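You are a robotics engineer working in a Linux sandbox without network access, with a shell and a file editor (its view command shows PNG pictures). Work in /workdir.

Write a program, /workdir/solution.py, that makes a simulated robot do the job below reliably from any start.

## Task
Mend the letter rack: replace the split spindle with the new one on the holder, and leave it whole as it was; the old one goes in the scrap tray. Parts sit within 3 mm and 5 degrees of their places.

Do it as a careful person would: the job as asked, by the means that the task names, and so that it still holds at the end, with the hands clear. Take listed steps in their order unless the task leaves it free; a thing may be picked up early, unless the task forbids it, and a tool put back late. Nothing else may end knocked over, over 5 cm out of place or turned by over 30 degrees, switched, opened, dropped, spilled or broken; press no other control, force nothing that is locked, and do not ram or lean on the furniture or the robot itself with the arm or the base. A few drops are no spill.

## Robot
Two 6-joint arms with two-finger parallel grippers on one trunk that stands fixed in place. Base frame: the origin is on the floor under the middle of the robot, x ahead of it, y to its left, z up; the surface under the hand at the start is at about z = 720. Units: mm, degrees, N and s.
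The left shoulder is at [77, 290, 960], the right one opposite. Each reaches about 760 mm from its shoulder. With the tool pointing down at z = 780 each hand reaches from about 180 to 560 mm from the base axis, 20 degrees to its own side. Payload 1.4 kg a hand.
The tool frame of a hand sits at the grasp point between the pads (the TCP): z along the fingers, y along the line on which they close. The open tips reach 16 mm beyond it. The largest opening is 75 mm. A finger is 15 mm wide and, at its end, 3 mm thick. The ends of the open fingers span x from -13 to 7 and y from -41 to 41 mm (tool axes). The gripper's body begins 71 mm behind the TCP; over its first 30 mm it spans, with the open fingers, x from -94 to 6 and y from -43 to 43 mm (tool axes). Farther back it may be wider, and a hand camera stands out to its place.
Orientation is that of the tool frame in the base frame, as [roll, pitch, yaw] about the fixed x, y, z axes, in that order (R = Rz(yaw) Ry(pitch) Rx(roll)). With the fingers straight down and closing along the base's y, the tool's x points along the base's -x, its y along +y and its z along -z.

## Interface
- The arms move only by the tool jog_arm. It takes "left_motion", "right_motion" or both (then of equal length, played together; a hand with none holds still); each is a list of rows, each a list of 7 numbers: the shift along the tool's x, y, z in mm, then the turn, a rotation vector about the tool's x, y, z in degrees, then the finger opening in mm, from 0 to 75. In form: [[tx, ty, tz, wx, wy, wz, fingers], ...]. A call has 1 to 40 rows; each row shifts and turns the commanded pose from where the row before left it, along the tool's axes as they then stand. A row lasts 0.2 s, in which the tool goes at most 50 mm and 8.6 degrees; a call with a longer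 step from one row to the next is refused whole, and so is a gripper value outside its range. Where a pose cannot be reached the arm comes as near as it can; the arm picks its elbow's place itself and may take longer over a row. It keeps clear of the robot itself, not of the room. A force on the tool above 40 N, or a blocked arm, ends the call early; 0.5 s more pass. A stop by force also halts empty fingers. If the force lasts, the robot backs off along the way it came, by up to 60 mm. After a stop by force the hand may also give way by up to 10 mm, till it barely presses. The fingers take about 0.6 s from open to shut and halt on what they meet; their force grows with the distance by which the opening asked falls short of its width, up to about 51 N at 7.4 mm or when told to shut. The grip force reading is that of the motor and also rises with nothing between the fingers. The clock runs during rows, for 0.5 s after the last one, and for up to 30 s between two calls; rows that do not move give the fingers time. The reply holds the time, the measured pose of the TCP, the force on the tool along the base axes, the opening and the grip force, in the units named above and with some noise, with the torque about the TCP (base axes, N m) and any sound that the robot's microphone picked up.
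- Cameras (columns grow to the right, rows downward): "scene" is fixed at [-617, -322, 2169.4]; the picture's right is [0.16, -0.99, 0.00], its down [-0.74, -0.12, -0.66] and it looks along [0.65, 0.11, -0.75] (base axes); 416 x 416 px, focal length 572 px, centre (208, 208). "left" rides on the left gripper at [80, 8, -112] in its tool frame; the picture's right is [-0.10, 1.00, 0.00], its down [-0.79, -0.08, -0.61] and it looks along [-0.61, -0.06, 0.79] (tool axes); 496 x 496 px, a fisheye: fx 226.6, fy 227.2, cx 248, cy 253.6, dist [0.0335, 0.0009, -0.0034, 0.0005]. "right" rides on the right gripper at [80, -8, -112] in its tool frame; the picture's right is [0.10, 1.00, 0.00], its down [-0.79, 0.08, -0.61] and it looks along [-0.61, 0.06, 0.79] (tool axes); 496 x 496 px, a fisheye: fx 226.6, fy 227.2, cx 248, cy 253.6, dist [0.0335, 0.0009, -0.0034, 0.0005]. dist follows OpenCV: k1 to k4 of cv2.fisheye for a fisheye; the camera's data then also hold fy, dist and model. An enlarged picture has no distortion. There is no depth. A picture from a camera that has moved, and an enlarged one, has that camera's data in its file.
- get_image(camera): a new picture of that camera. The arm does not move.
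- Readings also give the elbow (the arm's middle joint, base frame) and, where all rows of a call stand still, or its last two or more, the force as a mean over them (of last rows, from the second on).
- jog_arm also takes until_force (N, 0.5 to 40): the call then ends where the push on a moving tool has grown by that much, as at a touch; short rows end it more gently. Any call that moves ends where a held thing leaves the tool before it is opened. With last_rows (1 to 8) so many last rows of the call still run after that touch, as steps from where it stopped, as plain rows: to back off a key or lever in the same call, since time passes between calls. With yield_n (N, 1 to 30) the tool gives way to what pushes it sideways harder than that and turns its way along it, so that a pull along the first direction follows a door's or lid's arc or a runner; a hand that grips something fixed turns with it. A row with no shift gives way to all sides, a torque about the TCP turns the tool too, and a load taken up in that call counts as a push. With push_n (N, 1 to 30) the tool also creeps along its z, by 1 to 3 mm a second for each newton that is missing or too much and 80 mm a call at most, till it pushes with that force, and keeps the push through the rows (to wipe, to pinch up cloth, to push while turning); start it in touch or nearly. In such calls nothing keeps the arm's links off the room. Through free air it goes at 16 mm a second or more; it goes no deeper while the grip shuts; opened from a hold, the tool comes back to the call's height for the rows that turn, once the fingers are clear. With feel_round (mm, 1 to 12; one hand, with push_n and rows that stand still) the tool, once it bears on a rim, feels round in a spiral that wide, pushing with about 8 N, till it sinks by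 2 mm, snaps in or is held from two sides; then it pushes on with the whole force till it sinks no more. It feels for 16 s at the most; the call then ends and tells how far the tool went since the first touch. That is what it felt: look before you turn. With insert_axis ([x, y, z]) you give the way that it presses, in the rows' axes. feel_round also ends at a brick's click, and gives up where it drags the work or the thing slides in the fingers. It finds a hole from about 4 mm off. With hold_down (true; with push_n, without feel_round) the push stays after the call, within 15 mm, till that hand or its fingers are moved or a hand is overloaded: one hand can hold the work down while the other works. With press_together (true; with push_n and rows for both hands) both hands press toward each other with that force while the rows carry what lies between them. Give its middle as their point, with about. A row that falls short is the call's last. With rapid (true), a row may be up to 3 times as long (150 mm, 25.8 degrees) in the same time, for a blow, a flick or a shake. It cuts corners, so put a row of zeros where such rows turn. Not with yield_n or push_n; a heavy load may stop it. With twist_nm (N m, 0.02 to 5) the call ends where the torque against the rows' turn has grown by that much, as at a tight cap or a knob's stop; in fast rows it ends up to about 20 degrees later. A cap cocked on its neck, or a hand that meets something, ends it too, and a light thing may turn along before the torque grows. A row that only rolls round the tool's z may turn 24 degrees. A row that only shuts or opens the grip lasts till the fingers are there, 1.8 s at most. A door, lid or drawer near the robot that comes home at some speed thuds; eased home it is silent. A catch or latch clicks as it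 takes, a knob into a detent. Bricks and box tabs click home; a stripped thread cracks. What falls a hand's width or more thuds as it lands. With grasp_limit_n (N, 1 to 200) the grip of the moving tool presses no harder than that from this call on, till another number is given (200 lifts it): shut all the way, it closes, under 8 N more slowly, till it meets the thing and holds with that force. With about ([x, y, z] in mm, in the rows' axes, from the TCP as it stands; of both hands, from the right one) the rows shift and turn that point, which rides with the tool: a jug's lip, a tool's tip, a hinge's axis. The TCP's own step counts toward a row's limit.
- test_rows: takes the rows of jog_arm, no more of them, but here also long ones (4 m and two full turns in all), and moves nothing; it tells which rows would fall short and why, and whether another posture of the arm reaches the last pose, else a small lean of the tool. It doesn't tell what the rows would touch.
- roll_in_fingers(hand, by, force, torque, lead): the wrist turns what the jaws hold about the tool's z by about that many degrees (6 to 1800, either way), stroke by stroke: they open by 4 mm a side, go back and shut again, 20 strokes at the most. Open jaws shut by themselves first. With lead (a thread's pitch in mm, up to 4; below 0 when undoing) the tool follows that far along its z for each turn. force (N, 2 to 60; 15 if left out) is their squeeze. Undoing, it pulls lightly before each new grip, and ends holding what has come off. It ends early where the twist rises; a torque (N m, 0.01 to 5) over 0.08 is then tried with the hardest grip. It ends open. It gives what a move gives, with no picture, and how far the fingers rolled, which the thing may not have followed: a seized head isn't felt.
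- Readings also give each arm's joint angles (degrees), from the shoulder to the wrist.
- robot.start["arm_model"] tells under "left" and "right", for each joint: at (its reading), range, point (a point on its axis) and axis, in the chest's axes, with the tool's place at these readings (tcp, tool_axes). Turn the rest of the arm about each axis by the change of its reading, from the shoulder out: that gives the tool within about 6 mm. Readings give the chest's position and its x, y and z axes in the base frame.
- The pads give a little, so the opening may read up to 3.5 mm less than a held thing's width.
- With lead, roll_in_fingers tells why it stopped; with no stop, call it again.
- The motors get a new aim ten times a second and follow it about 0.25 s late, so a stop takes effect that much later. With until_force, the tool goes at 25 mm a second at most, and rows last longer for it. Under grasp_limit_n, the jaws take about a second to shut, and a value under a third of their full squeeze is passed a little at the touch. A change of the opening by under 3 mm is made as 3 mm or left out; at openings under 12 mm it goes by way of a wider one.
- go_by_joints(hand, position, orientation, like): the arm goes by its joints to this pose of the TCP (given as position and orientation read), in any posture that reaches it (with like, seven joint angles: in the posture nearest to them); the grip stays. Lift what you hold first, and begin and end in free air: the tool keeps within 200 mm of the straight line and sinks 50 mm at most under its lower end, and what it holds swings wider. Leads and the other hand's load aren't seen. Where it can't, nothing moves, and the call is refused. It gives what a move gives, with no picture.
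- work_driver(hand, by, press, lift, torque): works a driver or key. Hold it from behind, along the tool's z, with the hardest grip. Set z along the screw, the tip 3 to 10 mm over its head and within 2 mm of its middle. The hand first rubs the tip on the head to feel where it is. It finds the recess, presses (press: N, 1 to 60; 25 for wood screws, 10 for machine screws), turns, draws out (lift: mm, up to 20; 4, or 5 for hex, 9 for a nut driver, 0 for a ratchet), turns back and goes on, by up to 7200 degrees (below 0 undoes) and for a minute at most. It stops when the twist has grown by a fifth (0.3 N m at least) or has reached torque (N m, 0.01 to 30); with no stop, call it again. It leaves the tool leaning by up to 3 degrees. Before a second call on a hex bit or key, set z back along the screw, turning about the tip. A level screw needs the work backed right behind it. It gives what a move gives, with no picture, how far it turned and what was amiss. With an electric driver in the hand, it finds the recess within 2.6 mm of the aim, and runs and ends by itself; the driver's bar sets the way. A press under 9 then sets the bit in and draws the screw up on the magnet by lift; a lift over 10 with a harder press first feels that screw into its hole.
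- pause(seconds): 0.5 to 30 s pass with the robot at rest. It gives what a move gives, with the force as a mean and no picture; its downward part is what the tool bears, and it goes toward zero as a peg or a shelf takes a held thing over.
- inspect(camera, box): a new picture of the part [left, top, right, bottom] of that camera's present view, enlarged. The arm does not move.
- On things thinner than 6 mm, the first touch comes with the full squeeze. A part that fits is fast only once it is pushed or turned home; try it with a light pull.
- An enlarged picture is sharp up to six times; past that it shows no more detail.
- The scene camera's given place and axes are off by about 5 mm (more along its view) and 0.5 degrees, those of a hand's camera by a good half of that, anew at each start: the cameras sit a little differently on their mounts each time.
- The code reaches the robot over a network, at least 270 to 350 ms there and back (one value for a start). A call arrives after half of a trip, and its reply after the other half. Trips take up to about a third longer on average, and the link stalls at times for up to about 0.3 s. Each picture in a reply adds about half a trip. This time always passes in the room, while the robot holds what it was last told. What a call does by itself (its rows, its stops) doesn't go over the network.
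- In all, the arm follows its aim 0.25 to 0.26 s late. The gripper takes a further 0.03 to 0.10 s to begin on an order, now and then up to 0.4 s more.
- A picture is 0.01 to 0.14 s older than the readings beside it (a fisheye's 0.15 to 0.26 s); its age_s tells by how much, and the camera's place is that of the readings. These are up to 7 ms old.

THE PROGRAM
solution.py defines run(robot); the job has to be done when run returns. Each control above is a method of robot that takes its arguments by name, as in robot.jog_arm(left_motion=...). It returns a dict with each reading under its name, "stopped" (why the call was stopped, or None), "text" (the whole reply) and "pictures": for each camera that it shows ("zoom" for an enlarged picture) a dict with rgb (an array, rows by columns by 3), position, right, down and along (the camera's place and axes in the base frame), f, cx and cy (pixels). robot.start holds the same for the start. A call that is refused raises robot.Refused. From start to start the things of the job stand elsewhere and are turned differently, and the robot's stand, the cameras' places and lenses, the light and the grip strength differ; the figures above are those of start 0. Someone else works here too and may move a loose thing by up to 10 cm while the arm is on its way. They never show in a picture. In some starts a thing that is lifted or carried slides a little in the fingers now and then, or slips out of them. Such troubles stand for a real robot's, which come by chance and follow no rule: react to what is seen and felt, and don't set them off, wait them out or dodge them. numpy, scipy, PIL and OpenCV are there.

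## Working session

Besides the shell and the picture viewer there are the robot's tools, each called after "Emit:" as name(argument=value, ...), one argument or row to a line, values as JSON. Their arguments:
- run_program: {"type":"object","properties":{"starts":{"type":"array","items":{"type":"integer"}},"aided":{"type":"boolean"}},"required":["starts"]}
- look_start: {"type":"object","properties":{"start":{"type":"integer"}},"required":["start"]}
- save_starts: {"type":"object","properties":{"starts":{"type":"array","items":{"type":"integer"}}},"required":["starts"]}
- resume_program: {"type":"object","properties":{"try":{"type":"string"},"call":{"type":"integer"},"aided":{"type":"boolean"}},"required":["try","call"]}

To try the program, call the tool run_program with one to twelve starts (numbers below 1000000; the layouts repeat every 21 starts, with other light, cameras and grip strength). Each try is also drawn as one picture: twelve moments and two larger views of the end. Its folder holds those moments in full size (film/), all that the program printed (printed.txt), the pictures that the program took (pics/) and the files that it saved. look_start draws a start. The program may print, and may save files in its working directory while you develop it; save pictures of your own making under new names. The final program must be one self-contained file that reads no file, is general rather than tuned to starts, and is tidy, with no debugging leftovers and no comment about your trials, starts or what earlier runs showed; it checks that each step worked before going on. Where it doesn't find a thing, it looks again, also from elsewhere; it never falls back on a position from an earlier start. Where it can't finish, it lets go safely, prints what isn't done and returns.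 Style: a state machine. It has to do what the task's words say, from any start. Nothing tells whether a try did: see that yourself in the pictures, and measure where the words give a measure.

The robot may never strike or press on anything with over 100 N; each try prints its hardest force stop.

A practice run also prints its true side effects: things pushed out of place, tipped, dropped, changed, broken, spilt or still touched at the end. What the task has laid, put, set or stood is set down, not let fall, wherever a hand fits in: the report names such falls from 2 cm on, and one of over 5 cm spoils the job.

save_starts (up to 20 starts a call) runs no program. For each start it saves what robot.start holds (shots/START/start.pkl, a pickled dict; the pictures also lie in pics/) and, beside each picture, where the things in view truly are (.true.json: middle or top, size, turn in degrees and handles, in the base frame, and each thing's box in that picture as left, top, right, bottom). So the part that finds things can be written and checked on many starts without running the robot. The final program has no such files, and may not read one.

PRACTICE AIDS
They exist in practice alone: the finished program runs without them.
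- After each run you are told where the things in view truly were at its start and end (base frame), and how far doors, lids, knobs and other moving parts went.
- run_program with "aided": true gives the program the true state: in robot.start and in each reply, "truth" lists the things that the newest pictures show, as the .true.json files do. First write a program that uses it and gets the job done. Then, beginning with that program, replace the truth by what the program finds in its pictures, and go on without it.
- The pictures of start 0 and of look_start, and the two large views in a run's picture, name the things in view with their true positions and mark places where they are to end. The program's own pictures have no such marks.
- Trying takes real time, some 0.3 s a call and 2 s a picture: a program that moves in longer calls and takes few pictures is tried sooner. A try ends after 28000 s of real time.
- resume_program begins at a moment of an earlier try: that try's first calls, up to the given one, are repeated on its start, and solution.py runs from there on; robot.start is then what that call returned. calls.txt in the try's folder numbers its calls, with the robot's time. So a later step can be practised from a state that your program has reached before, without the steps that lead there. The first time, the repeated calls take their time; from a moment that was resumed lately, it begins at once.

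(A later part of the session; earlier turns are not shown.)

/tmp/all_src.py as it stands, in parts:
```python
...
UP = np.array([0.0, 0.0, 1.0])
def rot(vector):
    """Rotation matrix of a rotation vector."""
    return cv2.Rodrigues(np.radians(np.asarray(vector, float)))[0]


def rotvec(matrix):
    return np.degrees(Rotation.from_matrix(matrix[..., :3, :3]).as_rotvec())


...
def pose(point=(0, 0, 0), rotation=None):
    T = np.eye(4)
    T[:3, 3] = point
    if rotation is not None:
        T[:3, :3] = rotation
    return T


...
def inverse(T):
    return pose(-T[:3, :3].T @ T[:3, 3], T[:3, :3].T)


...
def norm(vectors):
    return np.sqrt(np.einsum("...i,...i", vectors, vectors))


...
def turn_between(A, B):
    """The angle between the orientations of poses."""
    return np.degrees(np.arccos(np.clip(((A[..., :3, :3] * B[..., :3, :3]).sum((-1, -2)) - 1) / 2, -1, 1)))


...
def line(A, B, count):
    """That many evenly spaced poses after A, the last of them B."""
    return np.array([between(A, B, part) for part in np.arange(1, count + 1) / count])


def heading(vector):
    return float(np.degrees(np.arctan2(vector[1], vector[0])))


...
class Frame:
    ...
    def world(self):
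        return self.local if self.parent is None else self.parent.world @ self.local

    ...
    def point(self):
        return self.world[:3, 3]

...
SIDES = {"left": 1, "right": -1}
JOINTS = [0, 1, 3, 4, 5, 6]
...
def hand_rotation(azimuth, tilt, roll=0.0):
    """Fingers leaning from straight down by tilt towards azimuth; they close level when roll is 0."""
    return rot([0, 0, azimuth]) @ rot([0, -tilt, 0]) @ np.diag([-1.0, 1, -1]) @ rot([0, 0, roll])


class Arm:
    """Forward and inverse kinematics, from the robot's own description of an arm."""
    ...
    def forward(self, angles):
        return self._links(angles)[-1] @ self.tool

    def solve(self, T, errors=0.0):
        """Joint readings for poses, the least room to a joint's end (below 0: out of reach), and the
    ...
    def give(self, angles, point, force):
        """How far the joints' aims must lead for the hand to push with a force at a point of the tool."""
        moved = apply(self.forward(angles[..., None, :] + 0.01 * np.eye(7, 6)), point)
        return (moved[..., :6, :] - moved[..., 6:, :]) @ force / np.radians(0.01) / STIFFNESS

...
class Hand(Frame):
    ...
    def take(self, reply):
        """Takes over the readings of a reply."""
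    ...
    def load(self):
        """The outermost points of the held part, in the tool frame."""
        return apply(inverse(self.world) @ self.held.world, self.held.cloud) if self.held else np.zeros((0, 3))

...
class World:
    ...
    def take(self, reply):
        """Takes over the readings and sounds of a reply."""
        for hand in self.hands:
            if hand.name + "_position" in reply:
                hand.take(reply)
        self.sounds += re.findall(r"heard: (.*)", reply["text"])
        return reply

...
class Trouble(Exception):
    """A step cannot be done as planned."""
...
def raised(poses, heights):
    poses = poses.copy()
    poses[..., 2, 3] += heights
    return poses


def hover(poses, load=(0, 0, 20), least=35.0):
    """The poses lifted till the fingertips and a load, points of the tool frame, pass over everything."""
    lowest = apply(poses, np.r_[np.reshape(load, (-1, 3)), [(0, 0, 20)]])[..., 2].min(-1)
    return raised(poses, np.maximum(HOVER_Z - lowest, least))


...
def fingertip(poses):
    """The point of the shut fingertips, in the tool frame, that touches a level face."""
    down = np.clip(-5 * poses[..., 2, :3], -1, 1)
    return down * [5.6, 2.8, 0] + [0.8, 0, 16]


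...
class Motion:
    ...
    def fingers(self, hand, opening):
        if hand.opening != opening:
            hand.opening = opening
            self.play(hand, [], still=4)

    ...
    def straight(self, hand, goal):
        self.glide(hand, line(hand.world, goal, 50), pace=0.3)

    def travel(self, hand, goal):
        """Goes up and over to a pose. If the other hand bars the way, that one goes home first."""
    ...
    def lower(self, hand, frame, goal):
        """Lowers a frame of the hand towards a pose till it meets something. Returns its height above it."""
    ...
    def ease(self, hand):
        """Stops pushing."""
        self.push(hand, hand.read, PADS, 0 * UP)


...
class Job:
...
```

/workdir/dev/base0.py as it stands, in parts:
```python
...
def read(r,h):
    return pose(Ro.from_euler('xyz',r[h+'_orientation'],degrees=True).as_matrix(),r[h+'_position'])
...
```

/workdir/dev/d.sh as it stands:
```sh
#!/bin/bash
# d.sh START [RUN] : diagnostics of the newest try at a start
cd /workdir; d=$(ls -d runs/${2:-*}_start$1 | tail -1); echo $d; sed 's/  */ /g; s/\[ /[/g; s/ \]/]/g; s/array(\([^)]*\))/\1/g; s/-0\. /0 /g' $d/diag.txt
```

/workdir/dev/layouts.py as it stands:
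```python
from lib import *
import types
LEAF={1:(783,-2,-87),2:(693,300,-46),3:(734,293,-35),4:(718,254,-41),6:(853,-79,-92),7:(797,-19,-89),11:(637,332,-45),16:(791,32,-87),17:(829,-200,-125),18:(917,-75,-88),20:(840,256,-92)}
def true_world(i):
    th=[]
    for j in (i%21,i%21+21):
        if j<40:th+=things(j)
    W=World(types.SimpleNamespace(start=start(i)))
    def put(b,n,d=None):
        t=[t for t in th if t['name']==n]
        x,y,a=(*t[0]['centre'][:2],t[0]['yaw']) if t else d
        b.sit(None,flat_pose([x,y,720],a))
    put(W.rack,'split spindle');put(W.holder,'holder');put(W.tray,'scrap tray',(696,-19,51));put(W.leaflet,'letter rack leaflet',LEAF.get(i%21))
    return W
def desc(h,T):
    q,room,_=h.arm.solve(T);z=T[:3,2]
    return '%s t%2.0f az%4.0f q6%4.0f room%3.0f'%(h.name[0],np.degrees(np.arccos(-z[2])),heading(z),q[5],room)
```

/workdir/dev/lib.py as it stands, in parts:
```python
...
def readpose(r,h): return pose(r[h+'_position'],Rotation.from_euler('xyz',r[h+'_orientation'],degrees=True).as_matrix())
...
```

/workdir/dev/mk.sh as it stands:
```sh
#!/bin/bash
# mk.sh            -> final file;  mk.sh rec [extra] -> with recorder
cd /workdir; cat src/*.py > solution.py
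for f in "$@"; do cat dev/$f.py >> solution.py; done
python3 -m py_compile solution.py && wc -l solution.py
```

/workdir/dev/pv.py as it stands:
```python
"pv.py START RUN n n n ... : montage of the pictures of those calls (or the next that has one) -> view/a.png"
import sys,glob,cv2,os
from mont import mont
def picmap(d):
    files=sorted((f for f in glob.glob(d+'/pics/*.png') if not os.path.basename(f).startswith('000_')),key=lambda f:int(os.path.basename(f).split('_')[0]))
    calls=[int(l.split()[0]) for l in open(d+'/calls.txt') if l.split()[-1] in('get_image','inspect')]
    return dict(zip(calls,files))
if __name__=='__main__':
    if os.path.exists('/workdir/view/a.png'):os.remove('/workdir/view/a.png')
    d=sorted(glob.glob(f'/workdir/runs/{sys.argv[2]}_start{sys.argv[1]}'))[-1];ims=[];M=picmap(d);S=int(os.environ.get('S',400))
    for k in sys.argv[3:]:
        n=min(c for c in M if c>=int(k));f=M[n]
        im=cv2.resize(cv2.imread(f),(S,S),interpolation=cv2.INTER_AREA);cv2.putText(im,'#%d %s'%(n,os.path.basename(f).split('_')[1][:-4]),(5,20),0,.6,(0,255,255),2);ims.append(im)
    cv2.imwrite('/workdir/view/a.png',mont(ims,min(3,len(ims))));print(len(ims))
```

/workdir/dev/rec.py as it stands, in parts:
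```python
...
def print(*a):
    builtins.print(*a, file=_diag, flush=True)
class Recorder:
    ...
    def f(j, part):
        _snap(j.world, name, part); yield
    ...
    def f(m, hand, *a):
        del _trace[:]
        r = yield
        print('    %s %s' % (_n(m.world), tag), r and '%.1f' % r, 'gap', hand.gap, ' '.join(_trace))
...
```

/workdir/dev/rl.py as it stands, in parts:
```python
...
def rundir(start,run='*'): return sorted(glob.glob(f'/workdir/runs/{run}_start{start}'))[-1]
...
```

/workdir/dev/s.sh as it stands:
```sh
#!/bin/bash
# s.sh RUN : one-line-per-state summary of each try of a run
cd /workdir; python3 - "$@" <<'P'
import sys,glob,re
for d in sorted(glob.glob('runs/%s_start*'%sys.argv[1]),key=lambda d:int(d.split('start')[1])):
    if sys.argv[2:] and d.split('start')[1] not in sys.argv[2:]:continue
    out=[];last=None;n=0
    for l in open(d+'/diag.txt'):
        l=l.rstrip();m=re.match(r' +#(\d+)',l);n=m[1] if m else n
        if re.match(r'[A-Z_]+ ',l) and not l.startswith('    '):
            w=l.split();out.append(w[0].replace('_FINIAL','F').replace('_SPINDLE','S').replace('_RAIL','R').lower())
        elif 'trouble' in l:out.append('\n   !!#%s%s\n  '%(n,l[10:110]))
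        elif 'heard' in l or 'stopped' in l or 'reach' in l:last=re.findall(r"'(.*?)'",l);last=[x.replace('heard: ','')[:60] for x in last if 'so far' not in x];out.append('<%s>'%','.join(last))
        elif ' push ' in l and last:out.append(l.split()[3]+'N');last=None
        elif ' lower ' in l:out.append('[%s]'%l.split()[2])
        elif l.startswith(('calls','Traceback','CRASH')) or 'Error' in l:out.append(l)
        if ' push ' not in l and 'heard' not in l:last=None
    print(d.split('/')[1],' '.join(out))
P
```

View /workdir/view/a.png

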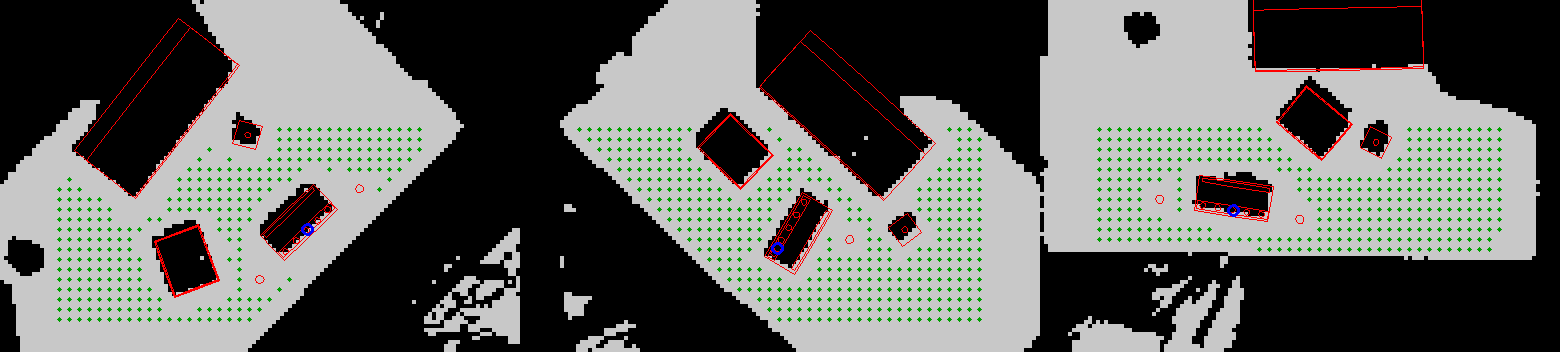

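```bash
cd /workdir; bash dev/s.sh 021 1 17 20 | cut -c1-200; bash dev/d.sh 1 021 | grep -E "push|travel|stopped|PULL|lower" | cut -c1-150 | head -60
```

```text
021_start1 pullf [0.9] <stopped in row 4 (left hand): the arm was blocked; the comma> 
   !!#52 stopped in row 4 (left hand): the arm was blocked; the commanded pose is now the measured one
   pullf [-0.7] <stopped in row 4 (left hand): the arm was blocked; the comma> 
   !!#99 stopped in row 4 (left hand): the arm was blocked; the commanded pose is now the measured one
   pullf [1.0] <stopped in row 4 (left hand): the arm was blocked; the comma> 
   !!#145 stopped in row 4 (left hand): the arm was blocked; the commanded pose is now the measured one
   pullf [0.7] <stopped in row 4 (left hand): the arm was blocked; the comma> 
   !!#194 stopped in row 4 (left hand): the arm was blocked; the commanded pose is now the measured one
   pullf [0.1] <stopped in row 4 (left hand): the arm was blocked; the comma> 
   !!#236 stopped in row 4 (left hand): the arm was blocked; the commanded pose is now the measured one
   calls 243 cpu 37 clock 392.8
021_start17 pullf [-1.9] <stopped in row 4 (right hand): the arm was blocked; the comm> 
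   !!#60 stopped in row 4 (right hand): the arm was blocked; the commanded pose is now the measured one
   pullf [-0.5] <stopped in row 4 (right hand): the arm was blocked; the comm> 
   !!#103 stopped in row 4 (right hand): the arm was blocked; the commanded pose is now the measured one
   pullf [-1.0] <stopped in row 4 (right hand): the arm was blocked (hand on > 
   !!#138 stopped in row 4 (right hand): the arm was blocked (hand on something outside); the commanded pose 
   pullf [-0.6] <stopped in row 4 (right hand): the arm was blocked (hand on > 
   !!#174 stopped in row 4 (right hand): the arm was blocked (hand on something outside); the commanded pose 
   pullf [0.9] <stopped in row 4 (right hand): the arm was blocked; the comm> 
   !!#215 stopped in row 4 (right hand): the arm was blocked; the commanded pose is now the measured one
   calls 222 cpu 32 clock 343.4
021_start20 pullf [0.0] <stopped in row 3 (right hand): the arm was blocked; the comm> 
   !!#57 stopped in row 3 (right hand): the arm was blocked; the commanded pose is now the measured one
   pullf [-0.8] <stopped in row 4 (right hand): the arm was blocked; the comm> 
   !!#100 stopped in row 4 (right hand): the arm was blocked; the commanded pose is now the measured one
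   pullf [0.5] <stopped in row 4 (right hand): the arm was blocked (hand on > 
   !!#140 stopped in row 4 (right hand): the arm was blocked (hand on something outside); the commanded pose 
   pullf [-1.6] <stopped in row 4 (right hand): the arm was blocked (hand on > 
   !!#180 stopped in row 4 (right hand): the arm was blocked (hand on something outside); the commanded pose 
   pullf [-0.5] <stopped in row 4 (right hand): the arm was blocked (hand on > 
   !!#214 stopped in row 4 (right hand): the arm was blocked (hand on something outside); the commanded pose 
   calls 221 cpu 35 clock 361.7
 #1 travel l t30 az0 q6 33 room20 [320. 140. 1060.] off [0.1 -0.7 -0.9]
 #3 travel r t30 az0 q6 33 room20 [320. -140. 1060.] off [1. 0.1 -1.4]
 #12 travel l t30 az0 q6 -5 room22 [300. 320. 1060.] off [0.3 0.9 0.4]
 #13 travel r t30 az0 q6 -5 room22 [300. -320. 1060.] off [0.1 -0.2 0.9]
PULL_FINIAL finial
 #18 travel r t22 az45 q6 54 room19 [555. -165. 874.] off [1.1 -1.2 4.]
 #32 lower 0.9 gap 0.0 14:0.4/0.3/4 12:0.5/0.3/4 9:0.3/0.3/4 7:0.4/0.3/5 4:0.6/0.3/4 1:0.6/0.3/4 1:0.2/0.3/7 1:0.7/0.4/9 -0:0.3/0.0/11
 #33 travel l t72 az-67 q6 -9 room12 [605. -137. 861.] off [-0.2 1.8 3.1]
 #47 push r -8 moved [-0.2 -0.6 -1.2] F [1.5 -0.9 7.3] 0.0
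 #48 push l 4 moved [1. -0.5 2.] F [-1.5 0.9 -3.5] 20.0
 #49 push r -10 moved [-0.4 -1.2 -2.2] F [-1.9 -1.1 7.8] 0.0
 #50 push l 6 moved [1.2 -0.6 3.2] F [0.2 -0.6 -5.7] 20.0
 #51 push r -13 moved [-1. -1.8 -3.1] F [-2.9 0. 11.2] 0.0
 #52 ['stopped in row 4 (left hand): the arm was blocked; the commanded pose is now the measured one']
 trouble: stopped in row 4 (left hand): the arm was blocked; the commanded pose is now the measured one
PULL_FINIAL finial
 #57 travel l t30 az0 q6 -5 room22 [300. 320. 1060.] off [1.8 -0.4 -0.4]
 #59 travel r t22 az45 q6 54 room19 [554. -165. 874.] off [-2. -2.5 -8.2]
 #76 lower -0.7 gap 0.0 8:0.3/0.3/-0 6:0.1/0.2/0 5:0.4/0.2/1 3:0.7/0.2/2 -0:0.8/0.2/1 -0:0.6/0.2/4 -0:2.2/0.3/6 -1:1.8/0.5/8
 #77 travel l t72 az-67 q6 -9 room12 [605. -137. 861.] off [0.9 1.3 3.5]
 #94 push r -8 moved [-0.7 -0.2 -1.8] F [1.6 -0.6 8.3] 0.0
 #95 push l 4 moved [0.5 0.1 1.5] F [-6.2 3.9 -2.5] 19.7
 #96 push r -10 moved [-0.6 -1.4 -2.4] F [3. 0.1 9.6] 0.0
 #97 push l 6 moved [1.1 -0.4 3.1] F [0.9 0. -4.] 19.7
 #98 push r -13 moved [-1.5 -1.6 -3.1] F [0.5 -1. 12.6] 0.0
 #99 ['stopped in row 4 (left hand): the arm was blocked; the commanded pose is now the measured one']
 trouble: stopped in row 4 (left hand): the arm was blocked; the commanded pose is now the measured one
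PULL_FINIAL finial
 #104 travel l t30 az0 q6 -5 room22 [300. 320. 1060.] off [1.6 -0.4 -0.6]
 #106 travel r t22 az60 q6 39 room12 [554. -165. 874.] off [-3.4 -1.3 -4.9]
 #119 lower 1.0 gap 0.0 7:0.7/0.5/-3 6:2.2/0.4/-2 1:0.3/0.3/-4 1:0.2/0.3/-1 1:0.4/0.3/1 -0:0.1/0.1/3
 #120 travel l t72 az-72 q6 -15 room9 [606. -137. 861.] off [1.8 2.1 5.1]
 #140 push r -8 moved [-0.3 -2.1 -1.8] F [5.4 1.2 8.1] 0.0
 #141 push l 4 moved [1. 0.5 2.] F [0.2 -1.2 -3.6] 20.0
 #142 push r -10 moved [-0.7 -1.4 -2.5] F [1.4 1. 10.2] 0.0
 #143 push l 6 moved [1.8 0.9 2.9] F [-4.5 2.3 -5.8] 20.0
 #144 push r -13 moved [-1.3 -0.4 -3.4] F [0.2 0.3 14.6] 0.0
 #145 ['stopped in row 4 (left hand): the arm was blocked; the commanded pose is now the measured one']
 trouble: stopped in row 4 (left hand): the arm was blocked; the commanded pose is now the measured one
PULL_FINIAL finial
 #150 travel l t30 az0 q6 -5 room22 [300. 320. 1060.] off [2. -1.5 0.6]
 #152 travel r t34 az60 q6 39 room21 [553. -168. 872.] off [-2.7 -2.1 -8.5]
 #172 lower 0.7 gap 0.0 9:0.2/0.3/-1 9:1.2/0.3/1 6:0.2/0.3/0 4:0.4/0.3/1 2:0.8/0.4/2 1:0.4/0.4/3 1:0.5/0.5/6 -0:0.4/0.2/8
 #173 travel l t61 az-53 q6 -3 room7 [604. -138. 865.] off [1.4 2.7 3.6]
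 #189 push r -8 moved [-0.3 -1.3 -2.2] F [-0.5 0.6 6.7] 0.0
 #190 push l 4 moved [1.1 -0.2 2.4] F [1.3 -0.2 -2.1] 20.0
 #191 push r -10 moved [-0.3 -1.8 -2.7] F [1.4 -0.2 9.2] 0.0
 #192 push l 6 moved [1.3 -0.3 2.6] F [-2.2 1.8 -5.2] 20.0
 #193 push r -13 moved [-0.6 -2.8 -3.4] F [-1.6 -0.4 11.2] 0.0
 #194 ['stopped in row 4 (left hand): the arm was blocked; the commanded pose is now the measured one']
 trouble: stopped in row 4 (left hand): the arm was blocked; the commanded pose is now the measured one
PULL_FINIAL finial
 #199 travel l t30 az0 q6 -5 room22 [300. 320. 1060.] off [0.4 -2.2 0.2]
 #201 travel r t22 az45 q6 54 room19 [554. -165. 874.] off [-2.8 -4.1 -8.8]
 #214 lower 0.1 gap 0.0 10:1.0/0.2/1 7:0.7/0.1/0 3:0.7/0.2/-1 2:1.6/0.2/0 1:0.6/0.3/2 0:1.5/0.3/4 -0:0.4/0.0/6
 #215 travel l t72 az-72 q6 -15 room9 [606. -136. 861.] off [1.4 1.5 4.8]
 #231 push r -8 moved [-0.4 -0.6 -1.5] F [-0.6 -0.3 7.3] 0.0
 #232 push l 4 moved [1. 0. 1.9] F [-1.5 0.6 -2.8] 20.0
 #233 push r -10 moved [-0.6 -0.9 -1.9] F [0.7 0. 10.2] 0.0
 #234 push l 6 moved [1.7 0.6 2.8] F [-0.7 -0.3 -4.9] 20.0
```

```bash
cd /workdir; cat dev/x_block.py; cd dev; python3 - <<'E'
from layouts import *
for i in range(21):
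    W=true_world(i);print(i,W.rack.point[:2].round(),round(heading(W.rack.world[:3,0])),'holder',W.holder.point[:2].round(),'tray',W.tray.point[:2].round(),'far',[round(max(norm(f.point[:2]-h.arm.base[:2]) for h in W.hands)) for f in W.finials])
E
```

```text
def _run(robot):
    J=Job(robot);W=J.world;M=J.motion;h=W.hands[1]
    M.fingers(h,0)
    def touch(p,az,t,roll):
        T=pose([0,0,0],hand_rotation(az,t,roll));T[:3,3]=np.array(p)-T[:3,:3]@fingertip(T)
        M.travel(h,hover(T));M.straight(h,raised(T,15));M.lower(h,h,raised(T,-5));return h.read
    for p,az,t,roll in (([540,-330,720],0,55,70),([400,-60,720],110,50,45),([610,-300,720],0,30,0)):
        tc=touch(p,az,t,roll);print('case',p,az,t,roll)
        try:
            for F in np.arange(10,39,2.):
                M.push(h,tc,fingertip(h.world),-F*UP)
                print('      lag %.0f rot %.1f'%(norm((h.command-h.read)[:3,3]),turn_between(h.command,h.read)),h.arm.solve(h.command)[0]-h.arm.solve(h.read)[0])
        except Trouble as e: print(e)
        M.ease(h);M.straight(h,raised(h.world,30))
    tc=touch([400,-60,720],60,20,0)
    for F in (10,15,20,25,30):
        r=W.take(robot.jog_arm(right_motion=[[0,0,0,0,0,0,0]]*10,push_n=F,hold_down=True,insert_axis=(h.read[:3,:3].T@-UP).tolist()))
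        print(F,h.read[:3,3]-tc[:3,3],rotvec(h.read@inverse(tc)),r['right_wrist_force'],r['clock'])
        r=W.take(robot.pause(seconds=2));print('   ',h.read[:3,3]-tc[:3,3],r['right_wrist_force'])
0 [306.   1.] -102 holder [ 369. -326.] tray [629. 106.] far [456, 437]
1 [ 537. -167.] -161 holder [ 529. -335.] tray [471.  80.] far [704, 638]
2 [378. -30.] -47 holder [603. -70.] tray [520. 165.] far [420, 532]
3 [456. -11.] -78 holder [ 596. -152.] tray [389. 205.] far [525, 562]
4 [ 426. -114.] -48 holder [660.  28.] tray [348. 181.] far [479, 627]
5 [442. -25.] 149 holder [ 434. -308.] tray [629. 106.] far [575, 447]
6 [517.  54.] -86 holder [ 538. -253.] tray [570. 270.] far [622, 562]
7 [498.  20.] -91 holder [ 534. -156.] tray [520. 320.] far [590, 562]
8 [383.  19.] -119 holder [ 573. -139.] tray [318. 205.] far [525, 449]
9 [406. -11.] -67 holder [627. -73.] tray [344. 218.] far [477, 533]
10 [417.   9.] -83 holder [596. -67.] tray [334. 221.] far [517, 517]
11 [ 459. -142.] -15 holder [626.  83.] tray [477. 164.] far [535, 659]
12 [362.  13.] -116 holder [ 573. -110.] tray [312. 196.] far [506, 445]
13 [427.   6.] -85 holder [ 622. -148.] tray [318. 205.] far [524, 524]
14 [475. -60.] -73 holder [ 503. -251.] tray [687. 151.] far [501, 614]
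15 [488. -44.] 149 holder [ 451. -281.] tray [629. 106.] far [623, 476]
16 [ 461. -120.] -89 holder [ 622. -127.] tray [558. 193.] far [529, 637]
17 [506. 142.] -121 holder [ 520. -218.] tray [624. -56.] far [700, 556]
18 [479. 176.] -98 holder [ 649. -179.] tray [696. -19.] far [697, 574]
19 [440.  28.] 4 holder [ 577. -191.] tray [318. 205.] far [445, 563]
20 [478. 158.] -98 holder [619. -71.] tray [520. 370.] far [683, 561]
```

```bash
cd /workdir/dev; cat > t_blk.py <<'E'
from rl import *
rows=[]
for d in sorted(glob.glob('/workdir/runs/02[01]_start*')):
    st,L,_=pickle.load(open(d+'/log.pkl','rb'))
    arms={n:Arm(st,n) for n in SIDES};cmd={n:readpose(st,n) for n in SIDES}
    for k,(name,kw,r) in enumerate(L):
        if name!='jog_arm':continue
        for n in SIDES:
            if n+'_motion' in kw:
                for row in kw[n+'_motion']:cmd[n]=cmd[n]@pose(row[:3],rot(row[3:6]))
                rd=readpose(r,n);blk='blocked' in r['text']
                if blk: rd=readpose(prev,n)
                lead=arms[n].solve(cmd[n])[0]-arms[n].solve(rd)[0]
                rows.append((blk,d.split('/')[-1],k+1,n[0],norm((cmd[n]-rd)[:3,3]),turn_between(cmd[n],rd),lead,r[n+'_wrist_force'],len(kw[n+'_motion'])))
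        if 'now the measured' in r['text'] or 'out of reach' in r['text']: cmd={n:readpose(r,n) for n in SIDES}
        prev=r
f=lambda r:print(r[0],r[1],r[2],r[3],'lag %.0f rot %.1f'%r[4:6],r[6].round(1),r[7],r[8])
for r in rows:
    if r[0]:f(r)
ok=[r for r in rows if not r[0]]
print();[f(r) for r in sorted(ok,key=lambda r:-r[4])[:10]]
print();[f(r) for r in sorted(ok,key=lambda r:-abs(r[6][3]))[:10]]
E
python3 t_blk.py; grep -A45 "^case" $(ls -d ../runs/01[5-9]*/diag.txt) | grep -E "case|lag|stopped in" | cut -d: -f2- | cut -d- -f2- | cut -c1-130 | tail -42
```

```text
True 021_start1 52 l lag 84 rot 12.7 [ 0.1 -3.1 -2.5 -7.1 -1.4  0.2] [-1.3, 0.2, 0.9] 4
True 021_start1 99 l lag 80 rot 12.5 [-0.  -3.1 -1.8 -7.5 -1.4 -0.1] [-1.4, 0.2, 1.6] 4
True 021_start1 145 l lag 77 rot 12.4 [-0.  -2.9 -1.9 -7.4 -1.9 -0.1] [-0.7, 0.2, 0.3] 4
True 021_start1 194 l lag 82 rot 12.2 [ 0.1 -3.3 -1.7 -7.3 -0.8  0.2] [-0.8, 0.1, -0.1] 4
True 021_start1 236 l lag 78 rot 11.9 [ 0.1 -3.  -2.4 -6.1 -1.5 -0.3] [-1.3, -0.3, 0.6] 4
True 021_start17 60 r lag 122 rot 18.7 [ 0.   6.2  3.6  9.6 -6.6  2.5] [-1.9, -1.4, 0.8] 4
True 021_start17 103 r lag 98 rot 14.1 [-0.1  5.2  2.6  7.4 -4.5  2.5] [0.6, -0.1, 0.5] 4
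True 021_start17 138 r lag 115 rot 16.2 [-0.2  7.5  0.6  9.3 -6.8  3.7] [-0.2, -1.2, 0.4] 4
True 021_start17 174 r lag 114 rot 16.2 [-0.1  6.5  2.4  8.2 -7.   3.3] [-0.7, -0.3, -0.1] 4
True 021_start17 215 r lag 115 rot 16.9 [-0.1  5.9  3.5  8.7 -5.7  2.9] [0.5, 0.2, -1.1] 4
True 021_start18 69 r lag 104 rot 18.2 [0.  4.7 2.3 9.3 4.1 1.8] [-0.5, -0.6, -0.8] 4
True 021_start20 57 r lag 126 rot 19.3 [-0.2  6.2  4.5  8.9 -8.2  2.6] [0.0, -1.6, 0.1] 3
True 021_start20 100 r lag 111 rot 16.2 [-0.1  6.2  2.6  8.3 -6.1  2.9] [-0.3, -0.5, 0.6] 4
True 021_start20 140 r lag 115 rot 19.5 [-0.   3.9  7.5  4.2  9.7  1.5] [-2.0, -1.2, 0.3] 4
True 021_start20 180 r lag 108 rot 16.0 [-0.   3.6  7.6  3.4 -9.6  2.3] [-1.0, -0.4, 0.4] 4
True 021_start20 214 r lag 115 rot 19.7 [-0.1  2.8  9.2  3.6 10.1  1.5] [-3.2, -2.2, -0.4] 4

False 020_start0 190 l lag 209 rot 101.4 [-32.   13.  -22.4   9.4   0.7  69.4] [1.9, -1.1, 0.5] 40
False 021_start6 56 r lag 119 rot 18.2 [-0.   6.5  3.9  6.5 10.2 -2.9] [-0.2, -0.2, 16.6] 4
False 021_start20 55 r lag 114 rot 17.4 [-0.2  5.5  4.1  8.  -7.4  2.3] [-0.3, 1.4, 14.8] 4
False 020_start7 140 l lag 113 rot 18.3 [-0.   7.7  4.5  5.6  4.1 -1.6] [-2.1, 1.2, 21.1] 3
False 021_start8 61 r lag 111 rot 19.5 [-0.1  7.1  4.1  6.2  9.2 -2.2] [-1.1, -0.1, 21.5] 3
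False 021_start11 128 l lag 108 rot 16.4 [-0.1  5.5  3.6  6.3 -9.4  3. ] [-1.5, 1.6, 13.3] 4
False 021_start8 147 l lag 105 rot 18.9 [-0.1  7.2  4.7  6.3  5.4 -1.7] [0.5, -1.1, 24.2] 3
False 021_start6 54 r lag 104 rot 15.7 [-0.1  5.4  4.   5.1  8.9 -2.3] [-2.2, -2.0, 14.9] 4
False 021_start17 58 r lag 103 rot 15.8 [ 0.   5.2  2.9  8.2 -5.5  2.1] [-0.1, 1.5, 12.9] 4
False 020_start7 60 r lag 102 rot 15.8 [ 0.   5.5  3.4  5.7  9.  -2.5] [-0.5, -0.9, 15.1] 3

False 020_start0 190 l lag 209 rot 101.4 [-32.   13.  -22.4   9.4   0.7  69.4] [1.9, -1.1, 0.5] 40
False 021_start18 205 r lag 64 rot 11.6 [-0.1 -6.   3.3 -8.8  3.8 -1.5] [0.1, -0.4, -7.1] 3
False 021_start18 203 r lag 54 rot 10.1 [-0.1 -5.5  3.7 -8.3  3.  -1.5] [-0.4, 0.1, -5.4] 3
False 021_start17 58 r lag 103 rot 15.8 [ 0.   5.2  2.9  8.2 -5.5  2.1] [-0.1, 1.5, 12.9] 4
False 021_start20 147 r lag 11 rot 2.8 [ 0.2 -5.2  9.5 -8.2 -0.7 -1.7] [-1.2, -1.8, 0.0] 25
False 021_start20 55 r lag 114 rot 17.4 [-0.2  5.5  4.1  8.  -7.4  2.3] [-0.3, 1.4, 14.8] 4
False 021_start17 136 r lag 96 rot 13.4 [-0.2  6.5  0.2  7.9 -5.5  3.1] [1.3, 2.2, 13.1] 4
False 021_start20 107 r lag 10 rot 2.5 [-0.2 -5.   9.  -7.7  0.7  1.7] [3.9, 3.9, -0.3] 24
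False 021_start18 67 r lag 86 rot 15.0 [0.  3.8 1.9 7.6 3.2 1.5] [1.1, 0.2, 8.2] 4
False 021_start18 201 r lag 43 rot 8.5 [-0.  -4.8  3.7 -7.5  2.5 -1.4] [-0.6, 0.2, -5.4] 3
      lag 68 rot 11.1 [-0.   5.1  2.4  3.5  0.9  0.1]
      lag 75 rot 12.4 [-0.   5.7  2.5  4.1  0.9  0.1]
      lag 82 rot 13.4 [0.  6.2 3.  4.1 1.1 0.1]
      lag 89 rot 14.3 [-0.   6.6  3.4  4.3  1.1 -0.1]
      lag 95 rot 15.2 [-0.1  7.1  3.8  4.2  1.3  0.1]
      lag 101 rot 16.2 [0.1 7.5 4.1 4.5 1.4 0.1]
      lag 105 rot 17.1 [-0.1  7.8  4.1  5.1  1.3 -0. ]
      lag 112 rot 18.1 [-0.1  8.2  4.5  5.4  1.4  0. ]
      lag 119 rot 19.4 [-0.1  8.8  4.7  5.9  1.5  0. ]
      lag 125 rot 20.4 [-0.   9.2  5.2  6.   1.5  0. ]
      lag 133 rot 21.5 [-0.1  9.6  5.7  6.1  1.6  0. ]
    tc=touch(p,az,t,roll);print('case',p,az,t,roll)
330, 720] 0 55 70
      lag 82 rot 15.0 [ 0.   3.   1.6 10.3  2.2 -2.1]
 the arm was blocked (hand on something outside); the commanded pose is now the measured one']
 the arm was blocked (hand on something outside); the commanded pose is now the measured one
60, 720] 110 50 45
      lag 37 rot 6.7 [ 0.   2.4  1.8 -1.8  5.8  1.3]
      lag 44 rot 8.3 [ 0.   2.7  2.2 -2.1  6.9  2.2]
      lag 51 rot 9.9 [ 0.1  3.3  2.1 -1.8  8.1  2.5]
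      lag 57 rot 11.1 [ 0.1  3.7  2.4 -2.1  9.2  2.7]
      lag 64 rot 12.8 [ 0.   4.3  2.4 -1.7 10.3  3.2]
      lag 71 rot 14.3 [ 0.1  4.8  2.4 -1.6 11.6  3.6]
      lag 77 rot 15.6 [ 0.1  5.4  2.6 -1.7 12.5  3.8]
      lag 84 rot 17.1 [ 0.1  5.8  2.8 -1.8 13.6  4.5]
      lag 91 rot 18.5 [ 0.1  6.3  3.2 -2.  14.6  5.1]
      lag 97 rot 20.1 [ 0.1  6.9  2.9 -1.2 15.7  5.1]
      lag 104 rot 21.6 [ 0.1  7.3  3.1 -1.3 16.9  5.7]
      lag 109 rot 22.7 [ 0.1  7.7  3.2 -1.1 17.9  5.6]
      lag 114 rot 23.8 [ 0.1  8.1  3.1 -0.8 18.9  5.6]
      lag 120 rot 25.3 [ 0.1  8.5  3.2 -0.6 19.8  6.3]
 the force on the tool passed its limit at 43 N (the readings are from after the stop); the commanded pose is now the measured one
 the force on the tool passed its limit at 43 N (the readings are from after the stop); the commanded pose is now the measured one
300, 720] 0 30 0
      lag 67 rot 10.8 [-0.1  4.2  0.9  5.7 -0.8  0.2]
      lag 80 rot 12.6 [-0.2  4.8  1.7  6.1 -1.   0.1]
      lag 92 rot 14.6 [-0.3  5.4  2.2  6.9 -1.1  0.2]
      lag 104 rot 16.7 [-0.3  6.4  2.   8.3 -1.1  0.2]
      lag 116 rot 18.6 [-0.3  7.   2.6  8.9 -1.1  0.2]
      lag 129 rot 20.5 [-0.3  7.6  3.4  9.4 -1.2  0.2]
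 the arm was blocked (hand on something outside); the commanded pose is now the measured one']
 the arm was blocked (hand on something outside); the commanded pose is now the measured one
```

```bash
cd /workdir; cat > dev/x_block.py <<'E'
def _run(robot):
    J=Job(robot);W=J.world;M=J.motion;h=W.hands[1]
    M.fingers(h,0)
    def touch(p,az,t,roll):
        T=pose([0,0,0],hand_rotation(az,t,roll));T[:3,3]=np.array(p)-T[:3,:3]@fingertip(T)
        if norm(h.point-T[:3,3])>80: M.travel(h,hover(T))
        M.straight(h,raised(T,15));M.lower(h,h,raised(T,-5));return h.read
    def say(tag):
        print('   ',tag,'lag %.0f rot %.1f'%(norm((h.command-h.read)[:3,3]),turn_between(h.command,h.read)),h.arm.solve(h.command)[0]-h.arm.solve(h.read)[0],robot.log[-1][2]['right_wrist_force'],h.read[:3,3]-tc[:3,3])
    def cmd(F):
        a=h.arm.solve(tc)[0];return tc@inverse(h.arm.forward(a))@h.arm.forward(a+h.arm.give(a,fingertip(tc),-F*UP))
    def jog(F,n,still=1,**kw):
        steps=list(line(h.command,cmd(F),n));steps+=steps[-1:]*still
        r=W.take(robot.jog_arm(right_motion=h.rows(steps),**kw));h.command=steps[-1]
        if r['stopped']: print('STOP at',F);h.command=h.read;raise Trouble('x')
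    P=([540,-330,720],0,55,70)
    def case(name,f):
        global tc
        print('case',name)
        try:f()
        except Trouble as e:pass
        M.ease(h);M.straight(h,raised(h.world,20))
    def slow():
        jog(7,10);say(7)
        for F in np.arange(7.5,22,.5):
            jog(F,1,1)
            if F%1==0:say(F)
    def big():
        for F in (10,12,14,16,19,22):
            jog(F,8,0);say(F);jog(0,8)
    def longramp():
        jog(20,38,1);say(20)
    def rapid():
        for F in (10,12,14,16,19,22): jog(F,4,1,rapid=True);say(F)
    def pushn():
        for F in (8,11,14,17,20):
            r=W.take(robot.jog_arm(right_motion=[[0,0,0,0,0,0,0]]*20,push_n=F,hold_down=True,insert_axis=(h.read[:3,:3].T@-UP).tolist()))
            print(F,h.read[:3,3]-tc[:3,3],rotvec(h.read@inverse(tc)),r['right_wrist_force'],r['clock'],r['stopped'])
            r=W.take(robot.pause(seconds=1));print('   ',h.read[:3,3]-tc[:3,3],r['right_wrist_force'])
        h.command=h.read
    for name,f in (('slow',slow),('big',big),('long',longramp),('rapid',rapid),('pushn',pushn)):
        tc=touch(*P);case(name,f)
E
bash dev/mk.sh rec x_block
```

```text
1964 solution.py
```

Emit:
run_program(
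  starts=[13],
  aided=true,
)

```text
start 13: the program ran to its end; ended at 79 s after 48 calls; force stops 1, the hardest at 40 N; side effects: none; picture: runs/022_start13/film.png
truly, at the start (base frame, mm): letter rack middle [455.0, 9.0, 772.0], turned -85.0 degrees; spindle middle [424.0, 43.0, 768.0], turned -85.0 degrees; spindle middle [622.0, -148.0, 772.0], turned -22.0 degrees; spindle middle [430.0, -30.0, 768.0], turned -85.0 degrees; top rail middle [427.0, 6.0, 804.0], turned -85.0 degrees; ball finial middle [421.0, 80.0, 823.0], turned -85.0 degrees; ball finial middle [434.0, -67.0, 823.0], turned -85.0 degrees; split spindle middle [427.0, 6.0, 768.0], turned -85.0 degrees; tray top [318.0, 205.0, 724.0], turned -45.0 degrees; scrap tray middle [318.0, 205.0, 731.0], turned -45.0 degrees; letter rack leaflet middle [581.0, 289.0, 853.0], turned -29.0 degrees; holder middle [622.0, -148.0, 731.0], turned -22.0 degrees
truly, at the end (base frame, mm): letter rack middle [455.0, 9.0, 772.0], turned -85.0 degrees; spindle middle [424.0, 43.0, 768.0], turned -85.0 degrees; spindle middle [622.0, -148.0, 772.0], turned -22.0 degrees; spindle middle [430.0, -30.0, 768.0], turned -85.0 degrees; top rail middle [427.0, 6.0, 804.0], turned -85.0 degrees; ball finial middle [421.0, 80.0, 823.0], turned -85.0 degrees; ball finial middle [434.0, -67.0, 823.0], turned -85.0 degrees; split spindle middle [427.0, 6.0, 768.0], turned -85.0 degrees; tray top [318.0, 205.0, 724.0], turned -45.0 degrees; holder middle [622.0, -148.0, 731.0], turned -22.0 degrees; scrap tray middle [318.0, 205.0, 731.0], turned -45.0 degrees; letter rack leaflet middle [581.0, 289.0, 853.0], turned -29.0 degrees
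CRASH
```

```bash
cd /workdir; bash dev/d.sh 13 022 | cut -c1-170
```

```text
runs/022_start13
 #2 travel r t55 az0 q6 63 room46 [530. -335. 866.] off [0.8 0.9 1.5]
 #10 lower 8.3 gap 0.0 18:1.4/0.1/0 14:0.2/0.1/-1 13:1.0/0.1/0 10:0.7/0.1/-0 9:0.2/0.1/2 9:0.5/0.4/4 -0:0.3/0.3/6
case slow
 7 lag 58 rot 10.8 [0. 2. 1.4 7.4 2. -1.6] [1.0, 0.5, 6.2] [-0.7 0.8 -2.1]
 8.0 lag 66 rot 12.3 [0 2.2 1.5 8.6 2.1 -1.9] [1.0, -0.6, 7.1] [-0.9 0.7 -2.5]
 9.0 lag 75 rot 13.5 [-0.1 2.7 1.8 9. 2.3 -2.1] [-0.4, -0.4, 9.8] [-1.1 1.1 -2.8]
 10.0 lag 82 rot 15.0 [0.1 3. 1.9 10. 2.6 -2.4] [0.7, -0.5, 9.8] [-1.9 0.2 -3.4]
 11.0 lag 90 rot 16.2 [0. 3.3 2.2 10.7 2.8 -2.6] [0.4, -1.0, 11.1] [-2.2 0.6 -4.3]
 12.0 lag 98 rot 17.7 [-0.1 3.7 2.4 11.7 3. -2.8] [0.8, -0.8, 10.9] [-2.4 1.4 -4.4]
 #23 ['stopped in row 2 (right hand): the arm was blocked (hand on something outside); the commanded pose is now the measured one']
STOP at 13.0
 #31 lower 8.2 gap 0.0 8:4.4/1.2/-9 8:2.3/0.2/-7 8:2.0/0.5/-5 8:2.3/0.9/-2 0:1.2/0.4/0
case big
 10 lag 81 rot 14.8 [0.4 3. 1.6 10.1 2.2 -2.2] [1.3, 0.1, 10.2] [-4. -2.9 -4.9]
 #34 ['stopped in row 8 (right hand): the arm was blocked (hand on something outside); the commanded pose is now the measured one']
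STOP at 12
 #43 lower 8.5 gap 0.0 9:4.9/1.1/-9 8:2.5/0.4/-7 10:5.3/0.7/-3 -2:0.0/0.3/-2 8:4.9/1.5/0 8:5.3/1.5/3
case long
 #44 ['stopped in row 39 (right hand): the arm was blocked (hand on something outside); the commanded pose is now the measured one']
STOP at 20
 #48 ['stopped in row 1 (right hand): the force on the tool passed its limit at 40 N (the readings are from after the stop); the commanded pose is now the measured one']
Traceback (most recent call last):
 File "solution.py", line 1918, in run
 try: _run(rec)
 ~~~~^^^^^
 File "solution.py", line 1964, in _run
 tc=touch(*P);case(name,f)
 File "solution.py", line 1929, in touch
 M.straight(h,raised(T,15));M.lower(h,h,raised(T,-5));return h.read
 ~~~~~~~^^^^^^^^^^^^^^^^^^
 File "solution.py", line 1848, in new
 r = old(self, *a, **k)
 File "solution.py", line 1526, in lower
 self.steer(hand, frame, goal if hand.lag < free_lag + 3 else frame.world, -2.5)
 ~~~~~~~~~~^^^^^^^^^^^^^^^^^^^^^^^^^^^^^^^^^^^^^^^^^^^^^^^^^^^^^^^^^^^^^^^^^^^^^
 File "solution.py", line 1848, in new
 r = old(self, *a, **k)
 File "solution.py", line 1511, in steer
 self.play(hand, [pose(frame.point + shift) @ turned(turn) @ pose(-frame.point) @ hand.command])
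 ~~~~~~~~~^^^^^^^^^^^^^^^^^^^^^^^^^^^^^^^^^^^^^^^^^^^^^^^^^^^^^^^^^^^^^^^^^^^^^^^^^^^^^^^^^^^^^^
 File "solution.py", line 1464, in play
 raise Trouble(halted)
<run_path>.Trouble: stopped in row 1 (right hand): the force on the tool passed its limit at 40 N (the readings are from after the stop); the commanded pose is now the me

calls 48 cpu 0 clock 79.3
```

```bash
cd /workdir/dev; python3 - <<'E'
from rl import *
st,L,_=pickle.load(open(rundir(13,'022')+'/log.pkl','rb'))
for k in list(range(21,29))+list(range(32,37))+list(range(42,48)):
    n,kw,r=L[k];rows=np.array(kw['right_motion'])
    print(k+1,len(rows),rows[:,:6].sum(0).round(1),r['clock'],r['right_position'],r['right_orientation'],r['right_wrist_force'],np.array(r['right_joint angles'])[JOINTS],bool(r['stopped']))
print(L[43][2]['text'][:600])
E
```

```text
22 2 [ 1.8 -3.9  0.   0.7  0.3 -0. ] 35.1 [527.8, -333.6, 731.7] [127.1, 15.8, 102.0] [-0.5, -0.6, 11.1] [-12.5  50.7 128.  -52.5  79.5  62.8] False
23 2 [ 1.8 -3.9  0.   0.7  0.3 -0. ] 36.8 [536.4, -334.1, 744.4] [123.6, 16.2, 101.3] [0.8, -0.4, -0.2] [-12.7  50.4 128.  -55.5  78.5  63.5] True
24 2 [0. 0. 0. 0. 0. 0.] 38.1 [531.9, -334.0, 737.9] [125.5, 15.6, 101.7] [0.1, 0.6, 0.0] [-12.7  50.4 128.  -53.6  78.9  63.4] False
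25 3 [ -2.5   8.4 -11.4   1.8   0.7   0.3] 39.6 [523.9, -335.3, 743.1] [129.2, 15.1, 102.3] [1.5, -0.5, -1.9] [-12.8  46.7 128.7 -47.1  79.7  62.7] False
26 2 [ 2.1 -9.2  3.5  1.2 -0.3 -0.6] 40.8 [521.6, -336.5, 738.0] [130.2, 15.7, 102.4] [-0.7, 0.5, 1.8] [-12.7  47.1 128.7 -46.7  80.5  62.1] False
27 1 [ 0.5  1.5  5.6 -2.  -0.5 -0.1] 41.9 [525.4, -336.3, 736.6] [127.9, 16.3, 102.0] [-3.6, -0.9, 6.0] [-12.7  48.9 128.7 -50.9  80.   62.3] False
28 1 [ 0.9 -0.1  3.7 -0.7 -0.1  0.1] 42.9 [528.0, -336.7, 736.5] [126.7, 16.3, 101.6] [-3.9, -1.7, 4.5] [-12.8  49.8 128.5 -52.6  79.7  62.6] False
29 1 [ 1.6 -1.   2.3  0.   0.   0. ] 44.0 [530.3, -336.9, 736.4] [126.2, 16.4, 101.5] [-5.0, -0.4, 5.7] [-12.8  50.3 128.2 -53.3  79.6  62.8] False
33 9 [-34.4  79.4   0.5 -15.   -5.2  -0.3] 51.5 [532.1, -337.5, 736.5] [125.9, 16.8, 101.4] [-1.6, -0.3, 2.6] [-12.8  50.5 127.8 -53.6  79.8  62.6] False
34 8 [ 41.5 -94.8  -4.1  17.9   6.4   0.3] 54.4 [536.1, -338.6, 742.4] [124.4, 16.8, 100.7] [-0.1, 0.3, -1.1] [-12.9  50.3 127.8 -54.7  79.6  63.2] True
35 2 [ 0. -0. -0.  0.  0.  0.] 55.6 [533.1, -338.1, 737.9] [125.7, 16.4, 101.0] [0.4, -0.3, 0.1] [-12.9  50.3 127.8 -53.4  79.7  63.1] False
36 3 [ -3.2  10.8 -11.2   1.2   0.5   0.1] 57.1 [524.1, -336.9, 743.5] [128.7, 15.7, 101.4] [0.7, -0.9, -3.1] [-12.7  46.7 129.2 -48.3  80.5  62.9] False
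37 2 [ 6.2 -8.4  2.5  0.8  0.7 -0.4] 58.4 [520.5, -337.5, 737.5] [129.9, 15.9, 102.2] [-2.1, 0.5, 2.1] [-12.8  47.2 129.1 -47.6  80.5  62. ] False
43 1 [ 1.7 -3.6 -1.5  0.9  0.3 -0. ] 64.8 [534.9, -335.9, 736.6] [125.2, 16.6, 101.5] [-2.4, -0.1, 0.9] [-12.7  51.  127.3 -54.1  79.4  62.9] False
44 39 [  66.1 -153.7   -2.6   29.5   10.9    0.2] 73.9 [528.4, -334.3, 740.5] [125.3, 16.1, 101.9] [-0.8, 0.4, 0.5] [-12.9  49.8 129.  -54.4  78.6  62.9] True
45 2 [0. 0. 0. 0. 0. 0.] 75.1 [525.6, -334.8, 736.3] [126.5, 15.8, 102.0] [-1.8, -0.1, 3.3] [-12.9  49.8 129.  -53.1  78.9  62.8] False
46 3 [ -4.   10.7 -11.4   1.2   0.3   0.2] 76.6 [519.0, -334.3, 739.6] [130.1, 15.0, 102.6] [-1.5, 0.8, -0.2] [-12.8  46.6 129.3 -46.7  79.7  62.4] False
47 3 [ 1.2 -4.1  7.7  0.2 -0.4 -0.2] 78.0 [520.0, -336.0, 737.1] [130.3, 15.3, 102.7] [-2.0, 0.2, 1.4] [-12.9  47.2 128.7 -46.6  79.9  62.1] False
48 1 [ 0.   2.   6.4 -2.  -0.8 -0.1] 79.3 [525.6, -335.8, 740.2] [128.1, 15.4, 102.3] [1.7, -0.5, -1.0] [-13.   48.  128.4 -49.2  79.2  62.6] True
clock: 73.9
left_position: [304.4, 134.7, 963.9]
left_orientation: [-179.8, -0.2, 179.9]
left_wrist_force: [0.2, 0.2, 0.1]
left_moment: [-0.02, 0.02, 0.04]
left_finger_gap: 74.9
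left_finger_force: 0.0
left_joint angles: [29.7, 13.3, 0.0, 93.4, 73.3, 89.7, 29.6]
left_elbow: [130.0, 259.9, 1216.9]
right_position: [528.4, -334.3, 740.5]
right_orientation: [125.3, 16.1, 101.9]
right_wrist_force: [-0.8, 0.4, 0.5]
right_moment: [-0.01, 0.03, -0.01]
right_finger_gap: 0.0
right_finger_force: 38.8
right_joint angles: [-12.9, 49.8, 0.0, 129.0, -54.4, 78.6, 62.9]
right_elbow: [275.9, -349.0, 1131.1]
righ
```

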